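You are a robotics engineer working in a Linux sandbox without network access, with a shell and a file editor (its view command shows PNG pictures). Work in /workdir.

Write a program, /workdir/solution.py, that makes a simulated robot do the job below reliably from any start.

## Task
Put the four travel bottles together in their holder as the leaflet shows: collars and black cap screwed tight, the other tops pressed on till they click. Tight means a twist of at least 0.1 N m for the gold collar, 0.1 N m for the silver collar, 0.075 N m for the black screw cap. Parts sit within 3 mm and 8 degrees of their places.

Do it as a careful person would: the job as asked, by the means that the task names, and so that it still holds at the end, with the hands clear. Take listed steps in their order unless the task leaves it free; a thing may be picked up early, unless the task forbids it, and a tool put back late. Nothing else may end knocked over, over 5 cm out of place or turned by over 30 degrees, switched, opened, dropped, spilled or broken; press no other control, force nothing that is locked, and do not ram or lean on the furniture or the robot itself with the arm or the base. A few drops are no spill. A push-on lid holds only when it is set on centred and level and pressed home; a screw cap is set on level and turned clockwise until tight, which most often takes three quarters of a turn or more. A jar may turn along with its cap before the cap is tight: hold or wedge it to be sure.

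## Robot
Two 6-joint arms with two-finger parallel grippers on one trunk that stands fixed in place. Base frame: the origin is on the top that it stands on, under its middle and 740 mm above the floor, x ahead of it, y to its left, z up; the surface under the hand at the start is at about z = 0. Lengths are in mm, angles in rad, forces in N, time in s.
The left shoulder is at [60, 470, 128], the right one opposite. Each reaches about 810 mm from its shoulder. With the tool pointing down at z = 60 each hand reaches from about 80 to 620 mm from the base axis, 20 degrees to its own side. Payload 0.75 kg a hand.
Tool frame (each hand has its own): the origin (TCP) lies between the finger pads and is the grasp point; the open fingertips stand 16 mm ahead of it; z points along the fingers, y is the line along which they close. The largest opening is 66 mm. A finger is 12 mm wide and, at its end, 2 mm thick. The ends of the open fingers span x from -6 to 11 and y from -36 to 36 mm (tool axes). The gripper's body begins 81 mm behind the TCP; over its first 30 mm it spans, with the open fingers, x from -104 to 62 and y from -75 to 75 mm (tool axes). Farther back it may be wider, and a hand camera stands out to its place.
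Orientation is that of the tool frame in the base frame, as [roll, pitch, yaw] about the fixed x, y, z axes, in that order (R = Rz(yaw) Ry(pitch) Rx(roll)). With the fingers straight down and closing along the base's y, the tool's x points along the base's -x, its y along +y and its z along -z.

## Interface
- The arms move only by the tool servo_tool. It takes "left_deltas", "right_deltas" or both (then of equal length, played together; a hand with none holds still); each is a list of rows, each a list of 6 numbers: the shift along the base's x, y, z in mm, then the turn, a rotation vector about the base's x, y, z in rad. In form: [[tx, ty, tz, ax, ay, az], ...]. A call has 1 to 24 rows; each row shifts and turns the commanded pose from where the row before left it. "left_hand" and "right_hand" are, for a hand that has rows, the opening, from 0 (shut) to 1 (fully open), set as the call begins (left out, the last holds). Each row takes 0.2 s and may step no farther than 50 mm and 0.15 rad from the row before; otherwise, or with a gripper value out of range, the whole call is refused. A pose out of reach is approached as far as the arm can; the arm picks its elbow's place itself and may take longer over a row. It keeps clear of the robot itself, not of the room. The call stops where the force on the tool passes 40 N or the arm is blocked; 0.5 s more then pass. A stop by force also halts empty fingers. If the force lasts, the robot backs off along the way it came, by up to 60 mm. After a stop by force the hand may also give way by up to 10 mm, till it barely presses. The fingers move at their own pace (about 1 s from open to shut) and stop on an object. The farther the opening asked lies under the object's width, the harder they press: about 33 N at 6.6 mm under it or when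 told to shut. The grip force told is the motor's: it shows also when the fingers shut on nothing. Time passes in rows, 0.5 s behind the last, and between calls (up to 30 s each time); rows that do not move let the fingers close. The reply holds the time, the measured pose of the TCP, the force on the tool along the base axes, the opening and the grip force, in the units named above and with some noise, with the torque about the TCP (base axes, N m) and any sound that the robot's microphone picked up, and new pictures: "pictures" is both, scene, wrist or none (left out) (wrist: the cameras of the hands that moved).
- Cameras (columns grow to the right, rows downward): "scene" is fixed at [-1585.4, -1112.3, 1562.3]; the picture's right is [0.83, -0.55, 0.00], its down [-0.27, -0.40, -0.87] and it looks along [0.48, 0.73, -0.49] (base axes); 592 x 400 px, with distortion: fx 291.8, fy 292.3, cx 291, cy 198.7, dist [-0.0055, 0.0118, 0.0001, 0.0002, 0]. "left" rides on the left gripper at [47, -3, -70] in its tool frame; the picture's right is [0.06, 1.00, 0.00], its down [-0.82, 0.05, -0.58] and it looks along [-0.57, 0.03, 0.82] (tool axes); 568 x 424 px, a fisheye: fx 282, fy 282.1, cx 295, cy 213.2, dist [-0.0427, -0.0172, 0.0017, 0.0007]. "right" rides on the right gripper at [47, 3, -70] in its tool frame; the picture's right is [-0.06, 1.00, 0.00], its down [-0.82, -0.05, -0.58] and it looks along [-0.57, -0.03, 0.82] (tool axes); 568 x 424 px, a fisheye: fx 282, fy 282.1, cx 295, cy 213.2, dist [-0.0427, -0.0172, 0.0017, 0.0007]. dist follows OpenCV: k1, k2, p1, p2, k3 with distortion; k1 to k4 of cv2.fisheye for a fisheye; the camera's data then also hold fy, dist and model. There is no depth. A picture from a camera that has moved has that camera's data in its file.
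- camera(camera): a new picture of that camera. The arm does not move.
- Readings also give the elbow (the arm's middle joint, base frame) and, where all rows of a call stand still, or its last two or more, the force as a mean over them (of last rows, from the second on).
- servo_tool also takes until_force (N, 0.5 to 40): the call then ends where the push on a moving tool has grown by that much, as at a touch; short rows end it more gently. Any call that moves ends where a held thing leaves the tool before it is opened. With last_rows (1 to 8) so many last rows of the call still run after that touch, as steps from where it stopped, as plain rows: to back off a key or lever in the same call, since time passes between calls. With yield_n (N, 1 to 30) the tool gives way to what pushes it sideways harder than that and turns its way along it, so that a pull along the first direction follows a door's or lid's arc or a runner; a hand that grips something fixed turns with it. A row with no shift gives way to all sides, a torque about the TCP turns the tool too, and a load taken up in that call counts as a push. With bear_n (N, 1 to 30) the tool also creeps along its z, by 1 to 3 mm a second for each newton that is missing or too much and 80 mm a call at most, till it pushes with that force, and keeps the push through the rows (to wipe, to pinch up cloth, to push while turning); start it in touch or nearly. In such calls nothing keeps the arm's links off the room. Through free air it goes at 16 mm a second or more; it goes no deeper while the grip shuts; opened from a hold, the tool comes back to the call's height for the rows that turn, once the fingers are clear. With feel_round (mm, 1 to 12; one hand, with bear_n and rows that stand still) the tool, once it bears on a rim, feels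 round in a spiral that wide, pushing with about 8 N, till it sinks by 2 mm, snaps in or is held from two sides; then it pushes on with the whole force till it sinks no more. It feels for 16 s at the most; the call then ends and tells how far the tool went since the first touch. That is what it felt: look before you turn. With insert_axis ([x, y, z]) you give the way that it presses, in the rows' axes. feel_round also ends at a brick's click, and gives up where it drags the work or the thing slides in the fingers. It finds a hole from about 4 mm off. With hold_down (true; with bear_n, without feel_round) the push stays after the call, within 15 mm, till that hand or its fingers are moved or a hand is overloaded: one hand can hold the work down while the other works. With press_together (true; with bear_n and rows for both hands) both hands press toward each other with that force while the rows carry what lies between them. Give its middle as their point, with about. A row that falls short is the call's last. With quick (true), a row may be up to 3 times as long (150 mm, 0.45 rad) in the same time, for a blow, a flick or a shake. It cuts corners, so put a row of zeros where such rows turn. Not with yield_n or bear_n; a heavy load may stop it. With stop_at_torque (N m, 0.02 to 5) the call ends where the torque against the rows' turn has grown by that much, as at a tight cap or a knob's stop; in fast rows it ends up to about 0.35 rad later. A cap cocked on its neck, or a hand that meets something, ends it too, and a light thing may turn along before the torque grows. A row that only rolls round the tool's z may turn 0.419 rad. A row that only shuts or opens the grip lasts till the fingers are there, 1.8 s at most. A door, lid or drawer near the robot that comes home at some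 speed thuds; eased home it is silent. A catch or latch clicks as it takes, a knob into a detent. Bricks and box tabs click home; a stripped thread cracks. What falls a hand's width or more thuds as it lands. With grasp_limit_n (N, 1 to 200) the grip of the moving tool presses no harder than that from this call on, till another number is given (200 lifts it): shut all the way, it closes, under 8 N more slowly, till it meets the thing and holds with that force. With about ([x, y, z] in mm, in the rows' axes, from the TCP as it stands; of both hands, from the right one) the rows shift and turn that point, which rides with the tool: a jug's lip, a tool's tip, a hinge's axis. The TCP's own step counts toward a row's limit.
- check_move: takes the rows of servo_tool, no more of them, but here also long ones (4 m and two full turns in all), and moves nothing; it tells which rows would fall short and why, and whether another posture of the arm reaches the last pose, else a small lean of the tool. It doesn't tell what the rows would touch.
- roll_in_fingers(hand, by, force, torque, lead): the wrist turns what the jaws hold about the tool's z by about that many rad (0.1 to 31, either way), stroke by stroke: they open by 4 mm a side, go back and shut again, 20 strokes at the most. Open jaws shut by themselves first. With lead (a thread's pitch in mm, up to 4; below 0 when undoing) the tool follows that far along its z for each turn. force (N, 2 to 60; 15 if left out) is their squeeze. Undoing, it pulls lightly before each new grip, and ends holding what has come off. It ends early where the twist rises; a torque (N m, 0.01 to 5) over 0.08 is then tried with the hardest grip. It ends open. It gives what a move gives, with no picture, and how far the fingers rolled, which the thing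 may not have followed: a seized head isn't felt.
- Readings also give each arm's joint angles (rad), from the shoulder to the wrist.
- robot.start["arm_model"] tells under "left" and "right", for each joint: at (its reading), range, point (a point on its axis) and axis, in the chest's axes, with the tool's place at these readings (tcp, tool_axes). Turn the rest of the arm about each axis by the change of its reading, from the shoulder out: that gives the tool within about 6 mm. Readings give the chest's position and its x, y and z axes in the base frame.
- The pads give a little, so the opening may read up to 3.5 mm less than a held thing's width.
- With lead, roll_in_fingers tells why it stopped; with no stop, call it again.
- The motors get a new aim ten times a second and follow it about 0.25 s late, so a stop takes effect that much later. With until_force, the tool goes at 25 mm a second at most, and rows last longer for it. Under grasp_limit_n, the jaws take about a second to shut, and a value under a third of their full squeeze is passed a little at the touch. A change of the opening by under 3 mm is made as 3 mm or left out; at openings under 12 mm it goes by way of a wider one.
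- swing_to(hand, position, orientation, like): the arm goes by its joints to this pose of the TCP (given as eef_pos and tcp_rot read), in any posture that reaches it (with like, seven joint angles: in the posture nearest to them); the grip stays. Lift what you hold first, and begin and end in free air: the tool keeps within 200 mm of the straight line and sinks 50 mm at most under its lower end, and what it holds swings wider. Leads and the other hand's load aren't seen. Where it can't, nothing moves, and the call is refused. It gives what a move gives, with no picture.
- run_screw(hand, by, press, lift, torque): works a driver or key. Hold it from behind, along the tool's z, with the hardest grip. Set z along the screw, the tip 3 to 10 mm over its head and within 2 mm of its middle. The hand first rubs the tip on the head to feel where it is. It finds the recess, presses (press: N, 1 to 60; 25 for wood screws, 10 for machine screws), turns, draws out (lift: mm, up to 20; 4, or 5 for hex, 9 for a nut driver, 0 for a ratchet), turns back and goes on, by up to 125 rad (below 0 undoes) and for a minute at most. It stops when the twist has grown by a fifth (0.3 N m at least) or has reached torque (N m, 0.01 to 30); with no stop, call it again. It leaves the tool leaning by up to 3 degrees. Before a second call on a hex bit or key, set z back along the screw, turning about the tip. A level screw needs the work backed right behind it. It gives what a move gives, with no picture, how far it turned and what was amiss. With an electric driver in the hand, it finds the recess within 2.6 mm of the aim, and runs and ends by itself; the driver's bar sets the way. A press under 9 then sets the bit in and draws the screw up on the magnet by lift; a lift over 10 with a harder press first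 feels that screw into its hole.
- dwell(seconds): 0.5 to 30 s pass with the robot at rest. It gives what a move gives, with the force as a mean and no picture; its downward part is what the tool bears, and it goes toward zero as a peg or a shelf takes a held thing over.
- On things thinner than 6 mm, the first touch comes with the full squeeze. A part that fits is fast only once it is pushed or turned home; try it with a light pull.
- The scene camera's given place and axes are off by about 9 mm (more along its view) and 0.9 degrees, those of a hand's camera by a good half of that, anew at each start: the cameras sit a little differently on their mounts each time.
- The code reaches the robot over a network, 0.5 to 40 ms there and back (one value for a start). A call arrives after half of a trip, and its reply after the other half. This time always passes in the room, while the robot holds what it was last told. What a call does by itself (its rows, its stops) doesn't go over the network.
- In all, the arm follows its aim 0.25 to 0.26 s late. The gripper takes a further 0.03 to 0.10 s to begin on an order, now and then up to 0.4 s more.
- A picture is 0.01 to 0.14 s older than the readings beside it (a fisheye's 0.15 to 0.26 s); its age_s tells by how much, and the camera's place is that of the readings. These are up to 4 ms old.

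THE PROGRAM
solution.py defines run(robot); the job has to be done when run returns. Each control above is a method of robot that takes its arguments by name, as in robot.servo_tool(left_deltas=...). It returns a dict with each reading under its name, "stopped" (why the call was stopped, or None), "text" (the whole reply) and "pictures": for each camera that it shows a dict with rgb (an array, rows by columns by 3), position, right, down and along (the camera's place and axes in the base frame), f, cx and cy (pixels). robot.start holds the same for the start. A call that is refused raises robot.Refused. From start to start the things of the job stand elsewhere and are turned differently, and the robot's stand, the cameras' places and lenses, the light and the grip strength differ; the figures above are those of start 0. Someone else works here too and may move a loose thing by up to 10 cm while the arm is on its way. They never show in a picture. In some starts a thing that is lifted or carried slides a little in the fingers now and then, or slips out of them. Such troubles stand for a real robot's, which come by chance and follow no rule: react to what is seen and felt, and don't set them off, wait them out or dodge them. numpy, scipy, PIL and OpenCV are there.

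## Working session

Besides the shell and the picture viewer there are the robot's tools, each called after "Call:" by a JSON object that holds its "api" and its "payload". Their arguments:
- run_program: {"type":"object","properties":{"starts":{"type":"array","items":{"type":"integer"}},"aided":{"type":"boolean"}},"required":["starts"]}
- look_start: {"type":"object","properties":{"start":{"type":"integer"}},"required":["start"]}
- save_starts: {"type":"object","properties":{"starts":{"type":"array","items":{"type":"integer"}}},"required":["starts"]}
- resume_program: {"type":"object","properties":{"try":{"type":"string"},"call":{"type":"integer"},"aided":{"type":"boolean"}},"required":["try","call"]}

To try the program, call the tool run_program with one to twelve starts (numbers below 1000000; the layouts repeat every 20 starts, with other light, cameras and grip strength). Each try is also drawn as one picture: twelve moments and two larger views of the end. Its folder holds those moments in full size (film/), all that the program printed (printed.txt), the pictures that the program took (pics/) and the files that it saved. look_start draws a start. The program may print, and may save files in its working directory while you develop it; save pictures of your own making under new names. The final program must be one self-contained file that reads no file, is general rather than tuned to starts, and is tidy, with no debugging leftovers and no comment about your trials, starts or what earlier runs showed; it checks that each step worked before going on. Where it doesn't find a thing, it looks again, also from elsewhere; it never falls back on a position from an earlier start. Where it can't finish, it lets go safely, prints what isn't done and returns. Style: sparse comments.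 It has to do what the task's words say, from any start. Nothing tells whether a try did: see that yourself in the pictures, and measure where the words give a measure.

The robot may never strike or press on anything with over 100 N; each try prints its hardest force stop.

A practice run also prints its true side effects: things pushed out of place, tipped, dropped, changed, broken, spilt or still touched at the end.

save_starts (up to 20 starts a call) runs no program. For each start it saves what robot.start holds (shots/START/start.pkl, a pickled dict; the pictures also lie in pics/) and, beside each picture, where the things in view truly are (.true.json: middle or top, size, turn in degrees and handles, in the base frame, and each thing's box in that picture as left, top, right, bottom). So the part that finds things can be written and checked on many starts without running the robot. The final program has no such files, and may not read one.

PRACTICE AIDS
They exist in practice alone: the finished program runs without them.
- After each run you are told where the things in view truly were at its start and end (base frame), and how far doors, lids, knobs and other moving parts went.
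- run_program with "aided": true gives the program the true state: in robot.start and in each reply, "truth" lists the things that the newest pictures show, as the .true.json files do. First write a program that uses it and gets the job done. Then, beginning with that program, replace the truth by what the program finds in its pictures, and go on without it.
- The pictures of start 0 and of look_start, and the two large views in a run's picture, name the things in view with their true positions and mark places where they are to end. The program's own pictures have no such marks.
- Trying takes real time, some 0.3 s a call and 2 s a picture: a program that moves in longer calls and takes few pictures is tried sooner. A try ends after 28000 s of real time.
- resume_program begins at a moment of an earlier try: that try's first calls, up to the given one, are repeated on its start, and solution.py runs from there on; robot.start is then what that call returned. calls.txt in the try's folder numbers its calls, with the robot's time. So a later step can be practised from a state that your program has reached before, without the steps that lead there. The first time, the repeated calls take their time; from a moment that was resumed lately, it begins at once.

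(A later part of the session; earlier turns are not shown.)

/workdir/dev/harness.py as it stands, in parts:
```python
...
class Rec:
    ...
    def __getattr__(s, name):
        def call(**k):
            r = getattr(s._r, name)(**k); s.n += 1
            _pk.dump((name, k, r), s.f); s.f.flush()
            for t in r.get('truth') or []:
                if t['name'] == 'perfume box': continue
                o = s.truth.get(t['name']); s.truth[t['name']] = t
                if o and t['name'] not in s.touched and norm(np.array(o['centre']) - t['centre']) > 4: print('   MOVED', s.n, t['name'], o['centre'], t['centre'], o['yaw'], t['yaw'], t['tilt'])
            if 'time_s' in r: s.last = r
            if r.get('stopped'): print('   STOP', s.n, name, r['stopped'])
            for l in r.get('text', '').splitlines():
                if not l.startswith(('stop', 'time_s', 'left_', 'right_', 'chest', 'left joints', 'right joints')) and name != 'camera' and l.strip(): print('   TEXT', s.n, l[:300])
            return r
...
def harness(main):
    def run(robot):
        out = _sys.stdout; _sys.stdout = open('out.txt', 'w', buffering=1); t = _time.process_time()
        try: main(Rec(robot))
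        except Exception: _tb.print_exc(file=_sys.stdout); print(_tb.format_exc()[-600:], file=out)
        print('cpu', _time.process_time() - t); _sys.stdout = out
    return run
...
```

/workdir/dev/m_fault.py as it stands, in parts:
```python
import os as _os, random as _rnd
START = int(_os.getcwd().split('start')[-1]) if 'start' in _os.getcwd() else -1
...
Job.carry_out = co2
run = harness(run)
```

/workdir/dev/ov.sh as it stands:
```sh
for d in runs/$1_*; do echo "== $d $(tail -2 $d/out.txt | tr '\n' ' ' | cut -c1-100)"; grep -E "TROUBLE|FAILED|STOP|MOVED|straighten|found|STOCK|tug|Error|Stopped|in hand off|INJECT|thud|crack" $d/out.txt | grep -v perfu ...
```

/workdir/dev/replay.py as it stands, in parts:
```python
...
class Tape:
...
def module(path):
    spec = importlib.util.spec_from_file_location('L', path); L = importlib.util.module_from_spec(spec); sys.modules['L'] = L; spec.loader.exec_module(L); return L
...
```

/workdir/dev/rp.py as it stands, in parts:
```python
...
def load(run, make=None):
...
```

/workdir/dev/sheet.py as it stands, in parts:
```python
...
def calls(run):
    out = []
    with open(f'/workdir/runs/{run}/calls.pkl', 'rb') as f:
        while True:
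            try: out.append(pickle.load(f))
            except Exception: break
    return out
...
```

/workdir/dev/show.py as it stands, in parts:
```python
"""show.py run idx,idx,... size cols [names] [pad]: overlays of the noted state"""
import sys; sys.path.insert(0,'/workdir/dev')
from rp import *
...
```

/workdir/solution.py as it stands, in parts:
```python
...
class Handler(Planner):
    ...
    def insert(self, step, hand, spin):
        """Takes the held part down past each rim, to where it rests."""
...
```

Call:
{"api": "run_program", "payload": {"starts": [60,61,62,63,64,65,66,67,68,69], "aided": true}}

```text
start 60: the program ran to its end; ended at 868 s after 407 calls; force stops 0; side effects: none; picture: runs/021_start60/film.png
truly, at the start (base frame, mm): spray bottle middle [425.0, -16.0, 37.0], turned 166.0 degrees; dropper bottle middle [235.0, 13.0, 34.0], turned 124.0 degrees; roller bottle middle [357.0, -87.0, 37.0], turned -92.0 degrees; dabber bottle middle [369.0, 64.0, 27.0], turned -19.0 degrees; spray pump middle [350.0, -303.0, 51.0], turned -90.0 degrees; pipette middle [350.0, -348.0, 49.0], turned -90.0 degrees; spray head middle [127.0, -56.0, 7.0], turned -122.0 degrees; blue cap middle [403.0, -427.0, 17.0], turned 68.0 degrees; silver collar middle [383.0, 147.0, 7.0], turned -143.0 degrees; red bulb middle [427.0, -186.0, 9.0], turned -10.0 degrees; roller ball middle [455.0, -284.0, 7.0], turned -92.0 degrees; black screw cap middle [347.0, -191.0, 11.0], turned -135.0 degrees; glass stopper middle [350.0, -438.0, 64.0], turned -90.0 degrees; bottle leaflet middle [599.0, -80.0, 133.0], turned -90.0 degrees
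truly, at the end (base frame, mm): spray bottle middle [290.0, 9.0, 45.0], turned 180.0 degrees; dropper bottle middle [267.0, -61.0, 41.0], turned 126.0 degrees; roller bottle middle [290.0, -113.0, 45.0], turned -91.0 degrees; dabber bottle middle [290.0, -170.0, 35.0], turned 90.0 degrees; spray pump middle [289.0, 8.0, 63.0], turned -44.0 degrees; pipette middle [256.0, -69.0, 40.0], turned -46.0 degrees; gold collar middle [441.0, -221.0, 7.0], turned -28.0 degrees; spray head middle [127.0, -56.0, 7.0], turned -122.0 degrees; blue cap middle [403.0, -427.0, 17.0], turned 68.0 degrees; silver collar middle [240.0, -81.0, 41.0], turned -54.0 degrees; red bulb middle [426.0, -183.0, 9.0], turned 74.0 degrees; black screw cap middle [290.0, -113.0, 87.0], turned -169.0 degrees; glass stopper middle [290.0, -170.0, 56.0], turned -45.0 degrees

start 61: the program ran to its end; ended at 915 s after 537 calls; force stops 1, the hardest at 40 N; side effects: none; picture: runs/021_start61/film.png
truly, at the start (base frame, mm): spray bottle middle [237.0, 236.0, 37.0], turned 9.0 degrees; dropper bottle middle [324.0, 422.0, 34.0], turned 172.0 degrees; roller bottle middle [450.0, 288.0, 37.0], turned -4.0 degrees; dabber bottle middle [144.0, -2.0, 27.0], turned 150.0 degrees; spray pump middle [350.0, -153.0, 51.0], turned -90.0 degrees; pipette middle [350.0, -198.0, 49.0], turned -90.0 degrees; blue cap middle [359.0, 56.0, 17.0], turned -77.0 degrees; silver collar middle [436.0, -53.0, 7.0], turned -11.0 degrees; red bulb middle [295.0, 356.0, 9.0], turned 115.0 degrees; roller ball middle [259.0, -166.0, 7.0], turned 84.0 degrees; black screw cap middle [125.0, -336.0, 11.0], turned -167.0 degrees; glass stopper middle [350.0, -288.0, 64.0], turned -90.0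 degrees; bottle leaflet middle [603.0, -15.0, 133.0], turned -89.0 degrees; perfume box middle [670.0, -340.0, 63.0], turned -89.0 degrees; perfume box middle [670.0, -418.0, 63.0], turned -92.0 degrees
truly, at the end (base frame, mm): spray bottle middle [290.0, 160.0, 45.0], turned 0.0 degrees; dropper bottle middle [291.0, 94.0, 42.0], turned 90.0 degrees; roller bottle middle [290.0, 37.0, 45.0], turned 0.0 degrees; dabber bottle middle [290.0, -20.0, 35.0], turned 180.0 degrees; spray pump middle [290.0, 160.0, 63.0], turned 51.0 degrees; gold collar middle [290.0, 160.0, 80.0], turned 110.0 degrees; spray head middle [65.0, -132.0, 7.0], turned -83.0 degrees; blue cap middle [359.0, 56.0, 17.0], turned -77.0 degrees; silver collar middle [291.0, 94.0, 74.0], turned 152.0 degrees; red bulb middle [291.0, 94.0, 98.0], turned -134.0 degrees; roller ball middle [290.0, 37.0, 86.0], turned 90.0 degrees; black screw cap middle [125.0, -336.0, 11.0], turned -167.0 degrees; glass stopper middle [290.0, -20.0, 56.0], turned -91.0 degrees

start 62: the program ran to its end; ended at 1341 s after 593 calls; force stops 7, the hardest at 51 N; side effects: none; picture: runs/021_start62/film.png
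truly, at the start (base frame, mm): spray bottle middle [124.0, 193.0, 37.0], turned 160.0 degrees; dropper bottle middle [123.0, -6.0, 34.0], turned 22.0 degrees; roller bottle middle [375.0, 295.0, 37.0], turned 6.0 degrees; dabber bottle middle [279.0, 296.0, 27.0], turned 120.0 degrees; spray pump middle [300.0, -203.0, 51.0], turned -90.0 degrees; pipette middle [300.0, -248.0, 49.0], turned -90.0 degrees; gold collar middle [227.0, -419.0, 7.0], turned 127.0 degrees; spray head middle [265.0, -333.0, 7.0], turned -33.0 degrees; blue cap middle [176.0, -305.0, 17.0], turned -57.0 degrees; silver collar middle [373.0, 25.0, 7.0], turned 80.0 degrees; red bulb middle [368.0, 104.0, 9.0], turned -15.0 degrees; roller ball middle [173.0, -77.0, 7.0], turned -85.0 degrees; black screw cap middle [403.0, -162.0, 11.0], turned -134.0 degrees; glass stopper middle [300.0, -338.0, 64.0], turned -90.0 degrees; bottle leaflet middle [540.0, 95.0, 133.0], turned -93.0 degrees; perfume box middle [620.0, -390.0, 63.0], turned -89.0 degrees
truly, at the end (base frame, mm): spray bottle middle [241.0, 109.0, 45.0], turned 180.0 degrees; dabber bottle middle [240.0, -71.0, 35.0], turned 90.0 degrees; spray pump middle [300.0, -203.0, 51.0], turned -90.0 degrees; pipette middle [240.0, 45.0, 55.0], turned -60.0 degrees; gold collar middle [227.0, -419.0, 7.0], turned 127.0 degrees; spray head middle [265.0, -333.0, 7.0], turned -33.0 degrees; blue cap middle [176.0, -305.0, 17.0], turned -57.0 degrees; silver collar middle [240.0, 45.0, 74.0], turned -90.0 degrees; red bulb middle [368.0, 104.0, 9.0], turned -15.0 degrees; perfume box middle [620.0, -468.0, 63.0], turned -92.0 degrees; perfume box middle [620.0, -546.0, 55.0], turned -88.0 degrees; perfume box middle [620.0, -390.0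, 63.0], turned -89.0 degrees

start 63: the program ran to its end; ended at 1105 s after 665 calls; force stops 1, the hardest at 40 N; side effects: none; picture: runs/021_start63/film.png
truly, at the start (base frame, mm): spray bottle middle [343.0, 204.0, 37.0], turned 26.0 degrees; dropper bottle middle [235.0, -44.0, 34.0], turned -22.0 degrees; roller bottle middle [508.0, 406.0, 37.0], turned 130.0 degrees; spray pump middle [350.0, -153.0, 51.0], turned -90.0 degrees; pipette middle [350.0, -198.0, 49.0], turned -90.0 degrees; gold collar middle [448.0, -223.0, 7.0], turned 179.0 degrees; spray head middle [439.0, -22.0, 7.0], turned 18.0 degrees; blue cap middle [240.0, -188.0, 17.0], turned 11.0 degrees; silver collar middle [378.0, 37.0, 7.0], turned 57.0 degrees; red bulb middle [442.0, 397.0, 9.0], turned -149.0 degrees; roller ball middle [414.0, -235.0, 7.0], turned 40.0 degrees; black screw cap middle [382.0, 104.0, 11.0], turned 154.0 degrees; glass stopper middle [350.0, -288.0, 64.0], turned -90.0 degrees; bottle leaflet middle [587.0, 50.0, 133.0], turned -95.0 degrees
truly, at the end (base frame, mm): spray bottle middle [290.0, 160.0, 45.0], turned 0.0 degrees; dropper bottle middle [290.0, 95.0, 42.0], turned 0.0 degrees; roller bottle middle [290.0, 37.0, 45.0], turned 90.0 degrees; dabber bottle middle [233.0, -62.0, 16.0], turned 142.0 degrees; blue cap middle [290.0, 160.0, 98.0], turned -150.0 degrees; silver collar middle [290.0, 95.0, 74.0], turned -144.0 degrees; red bulb middle [290.0, 95.0, 98.0], turned 105.0 degrees; black screw cap middle [290.0, 37.0, 87.0], turned 167.0 degrees; glass stopper middle [350.0, -288.0, 64.0], turned -90.0 degrees

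start 64: the program ran to its end; ended at 987 s after 568 calls; force stops 0; side effects: none; picture: runs/021_start64/film.png
truly, at the start (base frame, mm): spray bottle middle [427.0, 373.0, 37.0], turned 100.0 degrees; dropper bottle middle [392.0, 34.0, 34.0], turned 173.0 degrees; roller bottle middle [237.0, 369.0, 37.0], turned -156.0 degrees; dabber bottle middle [244.0, 248.0, 27.0], turned 168.0 degrees; spray pump middle [350.0, -153.0, 51.0], turned -90.0 degrees; pipette middle [350.0, -198.0, 49.0], turned -90.0 degrees; gold collar middle [169.0, 28.0, 7.0], turned 47.0 degrees; spray head middle [528.0, -217.0, 7.0], turned 150.0 degrees; blue cap middle [450.0, -90.0, 17.0], turned -35.0 degrees; silver collar middle [340.0, -42.0, 7.0], turned 28.0 degrees; red bulb middle [409.0, 452.0, 9.0], turned -78.0 degrees; roller ball middle [217.0, -39.0, 7.0], turned 52.0 degrees; black screw cap middle [276.0, -333.0, 11.0], turned -73.0 degrees; glass stopper middle [350.0, -288.0, 64.0], turned -90.0 degrees; bottle leaflet middle [599.0, 70.0, 133.0], turned -90.0 degrees
truly, at the end (base frame, mm): spray bottle middle [290.0, 160.0, 45.0], turned 90.0 degrees; dropper bottle middle [289.0, 95.0, 42.0], turned -90.0 degrees; roller bottle middle [290.0, 37.0, 45.0], turned 179.0 degrees; dabber bottle middle [290.0, -20.0, 35.0], turned -180.0 degrees; blue cap middle [290.0, 160.0, 98.0], turned 0.0 degrees; silver collar middle [289.0, 95.0, 74.0], turned 97.0 degrees; red bulb middle [290.0, 95.0, 98.0], turned 13.0 degrees; black screw cap middle [290.0, 37.0, 87.0], turned -62.0 degrees; glass stopper middle [290.0, -20.0, 56.0], turned -31.0 degrees

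start 65: the program ran to its end; ended at 890 s after 397 calls; force stops 1, the hardest at 40 N; side effects: none; picture: runs/021_start65/film.png
truly, at the start (base frame, mm): spray bottle middle [395.0, 60.0, 37.0], turned -126.0 degrees; dropper bottle middle [187.0, 201.0, 34.0], turned 22.0 degrees; roller bottle middle [149.0, 330.0, 37.0], turned 144.0 degrees; dabber bottle middle [193.0, 26.0, 27.0], turned -110.0 degrees; spray pump middle [350.0, -253.0, 51.0], turned -90.0 degrees; pipette middle [350.0, -298.0, 49.0], turned -90.0 degrees; gold collar middle [170.0, -27.0, 7.0], turned 89.0 degrees; spray head middle [177.0, -143.0, 7.0], turned -149.0 degrees; blue cap middle [369.0, -156.0, 17.0], turned 167.0 degrees; silver collar middle [306.0, 243.0, 7.0], turned -10.0 degrees; red bulb middle [247.0, 181.0, 9.0], turned -49.0 degrees; roller ball middle [247.0, -352.0, 7.0], turned -45.0 degrees; black screw cap middle [496.0, -345.0, 11.0], turned -32.0 degrees; glass stopper middle [350.0, -388.0, 64.0], turned -90.0 degrees; bottle leaflet middle [573.0, -69.0, 133.0], turned -87.0 degrees
truly, at the end (base frame, mm): spray bottle middle [290.0, 60.0, 45.0], turned -180.0 degrees; dropper bottle middle [290.0, -5.0, 42.0], turned 0.0 degrees; roller bottle middle [290.0, -63.0, 45.0], turned 179.0 degrees; dabber bottle middle [290.0, -121.0, 35.0], turned -90.0 degrees; spray pump middle [395.0, -170.0, 6.0], turned 78.0 degrees; pipette middle [291.0, -4.0, 55.0], turned -45.0 degrees; gold collar middle [170.0, -27.0, 7.0], turned 89.0 degrees; spray head middle [177.0, -143.0, 7.0], turned -149.0 degrees; blue cap middle [382.0, -101.0, 17.0], turned -103.0 degrees; silver collar middle [304.0, 25.0, 33.0], turned -22.0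 degrees; red bulb middle [247.0, 181.0, 9.0], turned -49.0 degrees; roller ball middle [290.0, -63.0, 86.0], turned 89.0 degrees; black screw cap middle [290.0, -63.0, 87.0], turned 133.0 degrees; glass stopper middle [290.0, -121.0, 56.0], turned -61.0 degrees

start 66: the program ran to its end; ended at 685 s after 400 calls; force stops 0; side effects: none; picture: runs/021_start66/film.png
truly, at the start (base frame, mm): spray bottle middle [265.0, 157.0, 37.0], turned -113.0 degrees; roller bottle middle [304.0, -22.0, 37.0], turned 84.0 degrees; dabber bottle middle [301.0, 44.0, 27.0], turned -1.0 degrees; spray pump middle [300.0, -303.0, 51.0], turned -90.0 degrees; pipette middle [300.0, -348.0, 49.0], turned -90.0 degrees; gold collar middle [344.0, -226.0, 7.0], turned -143.0 degrees; spray head middle [292.0, -94.0, 7.0], turned -52.0 degrees; blue cap middle [167.0, -215.0, 17.0], turned 140.0 degrees; silver collar middle [311.0, 229.0, 7.0], turned 138.0 degrees; red bulb middle [355.0, -67.0, 9.0], turned -129.0 degrees; roller ball middle [174.0, -274.0, 7.0], turned 47.0 degrees; black screw cap middle [157.0, -10.0, 11.0], turned -95.0 degrees; glass stopper middle [300.0, -438.0, 64.0], turned -90.0 degrees; bottle leaflet middle [518.0, 14.0, 133.0], turned -86.0 degrees
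truly, at the end (base frame, mm): spray bottle middle [240.0, 10.0, 45.0], turned -89.0 degrees; dropper bottle middle [241.0, -55.0, 42.0], turned -180.0 degrees; roller bottle middle [326.0, -71.0, 12.0], turned -32.0 degrees; dabber bottle middle [240.0, -170.0, 35.0], turned 0.0 degrees; spray pump middle [239.0, 10.0, 63.0], turned -51.0 degrees; pipette middle [240.0, -55.0, 55.0], turned -62.0 degrees; gold collar middle [240.0, 10.0, 80.0], turned 61.0 degrees; spray head middle [313.0, -113.0, 7.0], turned -52.0 degrees; blue cap middle [167.0, -215.0, 17.0], turned 140.0 degrees; silver collar middle [241.0, -55.0, 74.0], turned -108.0 degrees; red bulb middle [353.0, -72.0, 9.0], turned -40.0 degrees; roller ball middle [174.0, -274.0, 7.0], turned 47.0 degrees; black screw cap middle [157.0, -10.0, 11.0], turned -95.0 degrees; glass stopper middle [262.0, -230.0, 9.0], turned -46.0 degrees; perfume box middle [620.0, -490.0, 63.0], turned -89.0 degrees; perfume box middle [620.0, -568.0, 63.0], turned -92.0 degrees

start 67: the program ran to its end; ended at 857 s after 499 calls; force stops 0; side effects: none; picture: runs/021_start67/film.png
truly, at the start (base frame, mm): spray bottle middle [295.0, 356.0, 37.0], turned 131.0 degrees; dropper bottle middle [353.0, 4.0, 34.0], turned -24.0 degrees; roller bottle middle [179.0, 307.0, 37.0], turned -55.0 degrees; dabber bottle middle [239.0, -101.0, 27.0], turned 12.0 degrees; spray pump middle [350.0, -253.0, 51.0], turned -90.0 degrees; pipette middle [350.0, -298.0, 49.0], turned -90.0 degrees; gold collar middle [225.0, -354.0, 7.0], turned 102.0 degrees; spray head middle [392.0, -303.0, 7.0], turned -63.0 degrees; blue cap middle [387.0, -195.0, 17.0], turned 100.0 degrees; silver collar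 middle [178.0, -95.0, 7.0], turned 170.0 degrees; red bulb middle [239.0, 102.0, 9.0], turned 158.0 degrees; roller ball middle [406.0, -94.0, 7.0], turned -123.0 degrees; black screw cap middle [239.0, -43.0, 11.0], turned 84.0 degrees; glass stopper middle [350.0, -388.0, 64.0], turned -90.0 degrees; bottle leaflet middle [575.0, 5.0, 133.0], turned -83.0 degrees; perfume box middle [670.0, -440.0, 63.0], turned -89.0 degrees
truly, at the end (base frame, mm): spray bottle middle [290.0, 60.0, 45.0], turned 90.0 degrees; dropper bottle middle [290.0, -5.0, 42.0], turned 0.0 degrees; roller bottle middle [290.0, -63.0, 45.0], turned -91.0 degrees; dabber bottle middle [289.0, -120.0, 35.0], turned 0.0 degrees; pipette middle [245.0, -232.0, 6.0], turned -92.0 degrees; gold collar middle [290.0, 60.0, 80.0], turned -97.0 degrees; blue cap middle [290.0, 60.0, 98.0], turned 37.0 degrees; silver collar middle [178.0, -95.0, 7.0], turned 170.0 degrees; red bulb middle [239.0, 102.0, 9.0], turned 158.0 degrees; black screw cap middle [290.0, -63.0, 87.0], turned 128.0 degrees; glass stopper middle [289.0, -120.0, 56.0], turned -47.0 degrees

start 68: the program ran to its end; ended at 1003 s after 516 calls; force stops 0; side effects: none; picture: runs/021_start68/film.png
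truly, at the start (base frame, mm): spray bottle middle [199.0, 188.0, 37.0], turned -68.0 degrees; dropper bottle middle [181.0, 358.0, 34.0], turned -105.0 degrees; roller bottle middle [237.0, 64.0, 37.0], turned -87.0 degrees; dabber bottle middle [376.0, 214.0, 27.0], turned 151.0 degrees; spray pump middle [350.0, -253.0, 51.0], turned -90.0 degrees; pipette middle [350.0, -298.0, 49.0], turned -90.0 degrees; gold collar middle [355.0, 44.0, 7.0], turned 55.0 degrees; spray head middle [220.0, -126.0, 7.0], turned -124.0 degrees; blue cap middle [259.0, -253.0, 17.0], turned 12.0 degrees; silver collar middle [421.0, 311.0, 7.0], turned 65.0 degrees; red bulb middle [317.0, 166.0, 9.0], turned 34.0 degrees; roller ball middle [222.0, -102.0, 7.0], turned 180.0 degrees; black screw cap middle [183.0, -405.0, 11.0], turned 60.0 degrees; glass stopper middle [350.0, -388.0, 64.0], turned -90.0 degrees; bottle leaflet middle [523.0, -36.0, 133.0], turned -91.0 degrees
truly, at the end (base frame, mm): spray bottle middle [290.0, 60.0, 45.0], turned -90.0 degrees; dropper bottle middle [355.0, -20.0, 15.0], turned -90.0 degrees; roller bottle middle [290.0, -63.0, 45.0], turned -91.0 degrees; dabber bottle middle [290.0, -121.0, 35.0], turned 180.0 degrees; pipette middle [355.0, -5.0, 14.0], turned 1.0 degrees; gold collar middle [290.0, 60.0, 80.0], turned -124.0 degrees; blue cap middle [290.0, 60.0, 98.0], turned -163.0 degrees; silver collar middle [355.0, 16.0, 15.0], turned -180.0 degrees; red bulb middle [317.0, 166.0, 9.0], turned 34.0 degrees; black screw cap middle [290.0, -63.0, 87.0], turned 148.0 degrees; glass stopper middle [290.0, -121.0, 56.0], turned -46.0 degrees

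start 69: the program ran to its end; ended at 1536 s after 723 calls; force stops 0; side effects: none; picture: runs/021_start69/film.png
truly, at the start (base frame, mm): spray bottle middle [264.0, 329.0, 37.0], turned -110.0 degrees; dropper bottle middle [364.0, 298.0, 34.0], turned -175.0 degrees; roller bottle middle [413.0, 318.0, 37.0], turned 10.0 degrees; dabber bottle middle [342.0, 232.0, 27.0], turned -107.0 degrees; spray pump middle [350.0, -153.0, 51.0], turned -90.0 degrees; pipette middle [350.0, -198.0, 49.0], turned -90.0 degrees; gold collar middle [53.0, -141.0, 7.0], turned 51.0 degrees; blue cap middle [369.0, 51.0, 17.0], turned -127.0 degrees; silver collar middle [419.0, 130.0, 7.0], turned -37.0 degrees; red bulb middle [212.0, 227.0, 9.0], turned 33.0 degrees; roller ball middle [441.0, 23.0, 7.0], turned -140.0 degrees; black screw cap middle [277.0, -231.0, 11.0], turned -104.0 degrees; glass stopper middle [350.0, -288.0, 64.0], turned -90.0 degrees; bottle leaflet middle [580.0, 50.0, 133.0], turned -94.0 degrees
truly, at the end (base frame, mm): spray bottle middle [290.0, 160.0, 45.0], turned -90.0 degrees; dropper bottle middle [290.0, 95.0, 42.0], turned -180.0 degrees; roller bottle middle [354.0, 354.0, 16.0], turned 59.0 degrees; dabber bottle middle [290.0, -21.0, 35.0], turned -90.0 degrees; spray pump middle [290.0, 160.0, 63.0], turned 73.0 degrees; gold collar middle [290.0, 160.0, 80.0], turned -33.0 degrees; spray head middle [107.0, -185.0, 7.0], turned 35.0 degrees; blue cap middle [369.0, 51.0, 17.0], turned -127.0 degrees; silver collar middle [290.0, 95.0, 74.0], turned 130.0 degrees; red bulb middle [290.0, 95.0, 98.0], turned -166.0 degrees; black screw cap middle [277.0, -231.0, 11.0], turned -104.0 degrees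; glass stopper middle [290.0, -21.0, 56.0], turned 134.0 degrees
```

```bash
cd /workdir && bash dev/ov.sh 021 30
```

```text
== runs/021_start60    TEXT 407 head pan, tilt: [-0.347, 0.916] cpu 109.141008319 
[91] INJECT drop dabber bottle 0.62 [329. -85. 181.]
 TEXT 92 heard: thud
 MOVED 143 roller ball [455.0, -284.0, 7.0] [436.0, -364.0, 7.0] -92.0 177.0 90
[192] INJECT drop gold collar 0.34 [ 520. -220. 163.]
[205] INJECT go on
[300] INJECT go on
== runs/021_start61 [500 864s] INJECT deaf red bulb cpu 42.631849805 
[43] INJECT drop dropper bottle 0.55 [358. 266. 222.]
 TEXT 44 heard: thud
[132] INJECT drop roller ball 0.60 [267. -31. 105.]
[177] INJECT deaf glass stopper
[188] INJECT deaf glass stopper
 STOP 203 servo_tool stopped in row 3 (right hand): the held thing left the tool; the commanded pose is now the measured one
 STOP 214 servo_tool stopped in row 3 (right hand): the force on the tool passed its limit at 40 N (the readings are from after the stop); the command
 STOP 216 servo_tool stopped in row 3 (right hand): the held thing left the tool; the commanded pose is now the measured one
 STOP 227 servo_tool stopped in row 3 (right hand): the held thing left the tool; the commanded pose is now the measured one
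[456] INJECT go on
[467] INJECT go on
[500] INJECT deaf red bulb
== runs/021_start62 [590 1333s] INJECT go on cpu 194.939187204 
[27] INJECT drop spray bottle 0.97 [236. 109. 136.]
[207] INJECT go on
[310] INJECT drop silver collar 0.26 [361. 8. 77.]
 STOP 574 servo_tool stopped in row 5 (left hand): the force on the tool passed its limit at 45 N (the readings are from after the stop); the commande
 STOP 575 servo_tool stopped in row 5 (left hand): the force on the tool passed its limit at 47 N (the readings are from after the stop); the commande
 STOP 576 servo_tool stopped in row 5 (left hand): the force on the tool passed its limit at 40 N (the readings are from after the stop); the commande
 STOP 577 servo_tool stopped in row 6 (left hand): the force on the tool passed its limit at 51 N (the readings are from after the stop); the commande
 STOP 578 servo_tool stopped in row 6 (left hand): the force on the tool passed its limit at 40 N (the readings are from after the stop); the commande
 STOP 579 servo_tool stopped in row 5 (left hand): the force on the tool passed its limit at 46 N (the readings are from after the stop); the commande
 STOP 580 servo_tool stopped in row 5 (left hand): the force on the tool passed its limit at 49 N (the readings are from after the stop); the commande
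[590] INJECT go on
== runs/021_start63    TEXT 662 heard: snap cpu 51.187644823999996 
[72] INJECT drop dabber bottle 0.92 [267. -6. 140.]
[86] INJECT go on
[476] INJECT deaf spray head
[524] INJECT drop red bulb 0.36 [425. 297. 120.]
 TEXT 525 heard: thud
 STOP 577 servo_tool stopped in row 4 (left hand): the force on the tool passed its limit at 40 N (the readings are from after the stop); the commande
== runs/021_start64    TEXT 565 heard: snap cpu 50.596671242 
[43] INJECT drop dropper bottle 0.67 [326. 67. 117.]
[133] INJECT drop roller ball 0.46 [196. -48. 43.]
[372] INJECT drop black screw cap 0.53 [ 370. -168. 166.]
 MOVED 373 blue cap [450.0, -90.0, 17.0] [450.0, -94.0, 16.0] -35.0 -126.0 90
== runs/021_start65 [309 756s] INJECT go on cpu 112.726022638 
[87] INJECT drop spray pump 0.36 [ 372. -147. 185.]
 MOVED 88 blue cap [369.0, -156.0, 17.0] [378.0, -117.0, 17.0] 167.0 77.0 90
 MOVED 89 blue cap [378.0, -117.0, 17.0] [382.0, -101.0, 17.0] 77.0 -103.0 90
[150] INJECT go on
[208] INJECT deaf glass stopper
[220] INJECT deaf glass stopper
 STOP 234 servo_tool stopped in row 3 (right hand): the held thing left the tool; the commanded pose is now the measured one
 STOP 252 servo_tool stopped in row 4 (right hand): the force on the tool passed its limit at 40 N (the readings are from after the stop); the command
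[273] INJECT drop silver collar 0.86 [312. 27. 135.]
[309] INJECT go on
== runs/021_start66 [398 679s] INJECT go on cpu 63.687803925000004 
[56] INJECT drop roller bottle 0.16 [306. -21. 163.]
 MOVED 57 spray head [292.0, -94.0, 7.0] [313.0, -113.0, 7.0] -52.0 -52.0 0
[70] INJECT go on
[120] INJECT drop glass stopper 0.49 [ 310. -323. 163.]
[133] INJECT go on
[328] INJECT go on
[398] INJECT go on
== runs/021_start67    TEXT 496 heard: snap cpu 38.542226718 
[40] INJECT drop dropper bottle 0.97 [294. -4. 115.]
[105] INJECT drop pipette 0.17 [ 364. -254. 167.]
[118] INJECT go on
[162] INJECT deaf glass stopper
[178] INJECT deaf glass stopper
 STOP 193 servo_tool stopped in row 3 (right hand): the held thing left the tool; the commanded pose is now the measured one
 STOP 205 servo_tool stopped in row 3 (right hand): the held thing left the tool; the commanded pose is now the measured one
[331] INJECT drop black screw cap 0.79 [197. -7. 40.]
== runs/021_start68    TEXT 513 heard: snap cpu 82.867210406 
[85] INJECT drop spray pump 0.77 [331. -6. 195.]
 TEXT 86 heard: thud
[186] INJECT drop gold collar 0.77 [299. 42. 157.]
[350] INJECT go on
[478] INJECT drop blue cap 0.95 [281. 40. 172.]
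== runs/021_start69    TEXT 720 heard: snap cpu 218.47228928500002 
[53] INJECT drop roller bottle 0.19 [407. 320. 160.]
[250] INJECT go on
[314] INJECT drop glass stopper 0.25 [ 355. -226. 150.]
 TEXT 317 heard: thud
[353] INJECT deaf glass stopper
 STOP 374 servo_tool stopped in row 3 (right hand): the held thing left the tool; the commanded pose is now the measured one
 STOP 386 servo_tool stopped in row 3 (right hand): the held thing left the tool; the commanded pose is now the measured one
[688] INJECT go on
```

```bash
cd /workdir && grep -c "head pan" runs/021_*/out.txt; head -5 runs/021_start60/out.txt; python - <<'EOF'
import pickle
f=open('/workdir/runs/021_start60/calls.pkl','rb')
s=pickle.load(f)[2]
print(s['text'][:1500]); print(s.keys()); print(s['pictures'].keys())
for k,p in s['pictures'].items(): print(k,{a:(b if a!='rgb' else b.shape) for a,b in p.items()})
EOF
ls runs/021_start60 runs/021_start60/pics | head -30
```

```text
runs/021_start60/out.txt:407
runs/021_start61/out.txt:0
runs/021_start62/out.txt:0
runs/021_start63/out.txt:0
runs/021_start64/out.txt:0
runs/021_start65/out.txt:0
runs/021_start66/out.txt:0
runs/021_start67/out.txt:0
runs/021_start68/out.txt:0
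runs/021_start69/out.txt:0
   TEXT 1 head pan, tilt: [-0.347, 0.916]
   TEXT 2 head pan, tilt: [-0.347, 0.916]
   TEXT 3 head pan, tilt: [-0.347, 0.916]
   TEXT 4 head pan, tilt: [-0.347, 0.916]
   TEXT 5 head pan, tilt: [-0.347, 0.916]
time_s: 0.0
left_eef_pos: [344.5, 70.8, 214.2]
left_tcp_rot: [3.122, -0.016, 3.133]
left_ft_force: [1.2, -1.6, 1.9]
left_moment: [-0.02, 0.0, -0.01]
left_opening: 65.9
left_finger_force: 0.0
left_joint angles: [0.951, 0.515, 0.0, 0.876, 0.002, 1.775, 0.942]
left_elbow: [176.0, 308.1, 360.1]
right_eef_pos: [308.8, -170.9, 251.0]
right_tcp_rot: [-3.126, -0.014, -3.135]
right_ft_force: [0.5, -0.1, 0.1]
right_moment: [0.04, 0.02, -0.02]
right_opening: 65.9
right_finger_force: 0.0
right_joint angles: [0.876, 0.12, 0.0, 1.346, 0.002, 1.698, 0.869]
right_elbow: [121.0, -397.1, 419.0]
chest position: [-0.2, 0.0, 127.9]
chest axes: [[1.0, -0.0004, 0.0], [0.0004, 1.0, 0.0], [0.0, 0.0, 1.0]]
head pan, tilt: [-0.347, 0.916]
dict_keys(['stopped', 'text', 'time_s', 'left_eef_pos', 'left_tcp_rot', 'left_ft_force', 'left_moment', 'left_opening', 'left_finger_force', 'left_joint angles', 'left_elbow', 'right_eef_pos', 'right_tcp_rot', 'right_ft_force', 'right_moment', 'right_opening', 'right_finger_force', 'right_joint angles', 'right_elbow', 'chest position', 'chest axes', 'head pan, tilt', 'truth', 'pictures', 'arm_model'])
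dict_keys(['scene', 'right', 'left'])
scene {'position': array([-82.6, -27.9, 650.6]), 'right': array([-0.3404, -0.9403,  0.    ]), 'down': array([-0.7462,  0.2702, -0.6084]), 'along': array([ 0.572 , -0.2071, -0.7936]), 'f': 233.2, 'cx': 291.0, 'cy': 198.7, 'fy': 233.6, 'dist': array([-0.0055,  0.0118,  0.0001,  0.0002,  0.    ]), 'model': 'radial', 'age_s': 0.044, 'rgb': (400, 592, 3)}
right {'position': array([ 262.4, -166.7,  321.8]), 'right': array([ 0.0533,  0.9985, -0.0153]), 'down': array([ 0.824 , -0.0354,  0.5654]), 'along': array([ 0.564 , -0.0427, -0.8246]), 'f': 282.0, 'cx': 295.0, 'cy': 213.2, 'fy': 282.1, 'dist': array([-0.0427, -0.0172,  0.0017,  0.0007]), 'model': 'fisheye', 'age_s': 0.176, 'rgb': (424, 568, 3)}
left {'position': array([297.2,  67.8, 284.4]), 'right': array([-0.0506,  0.9985,  0.0198]), 'down': array([0.825 , 0.0306, 0.5643]), 'along': array([ 0.5629,  0.045 , -0.8254]), 'f': 282.0, 'cx': 295.0, 'cy': 213.2, 'fy': 282.1, 'dist': array([-0.0427, -0.0172,  0.0017,  0.0007]), 'model': 'fisheye', 'age_s': 0.194, 'rgb': (424, 568, 3)}
runs/021_start60:
calls.pkl
calls.txt
ctl.txt
film
film.png
looks.pkl
out.txt
pics
printed.txt
solution.py

runs/021_start60/pics:
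000_left.json
000_left.png
000_right.json
000_right.png
000_scene.json
000_scene.png
002_right.json
002_right.png
004_right.json
004_right.png
005_right.json
005_right.png
007_right.json
007_right.png
008_right.json
008_right.png
011_left.json
```

```bash
cd /workdir && cat > dev/relog.py <<'EOF'
import sys, os
sys.path.insert(0,'/workdir/dev')
from replay import *
run=sys.argv[1]
src=open(f'/workdir/runs/{run}/solution.py').read()
job=open('/workdir/dev/m_job.py').read().replace('run = harness(run)','')
i=src.index('import os as _os, random as _rnd')
src=src[:i]+job+src[i:]
d=f'/tmp/rl/{run}'; os.makedirs(d,exist_ok=True); os.chdir(d)
src=src.replace("_pk.dump((name, k, r), s.f); s.f.flush()","pass")
open('m.py','w').write(src)
L=module(d+'/m.py')
try: L.run(Tape(run,10000))
except Done: pass
sys.stdout.flush()
os.system(f'grep -v "head pan" {d}/out.txt > /workdir/runs/{run}/out.txt')
EOF
cat dev/m_job.py | sed 's/^run = harness(run)//' > /tmp/j.py; cat /tmp/j.py dev/m_fault.py > dev/m_fault2.py; mv dev/m_fault2.py dev/m_fault.py; sed -i "s/'left joints', 'right joints'))/'left joints', 'right joints', 'head pan'))/" dev/harness.py
export OMP_NUM_THREADS=1; time (for s in 60 61 62 63 65; do python dev/relog.py 021_start$s; done & for s in 64 66 67 68 69; do python dev/relog.py 021_start$s; done; wait)
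```

```text
real	8m43.366s
user	15m51.738s
sys	0m24.570s
```

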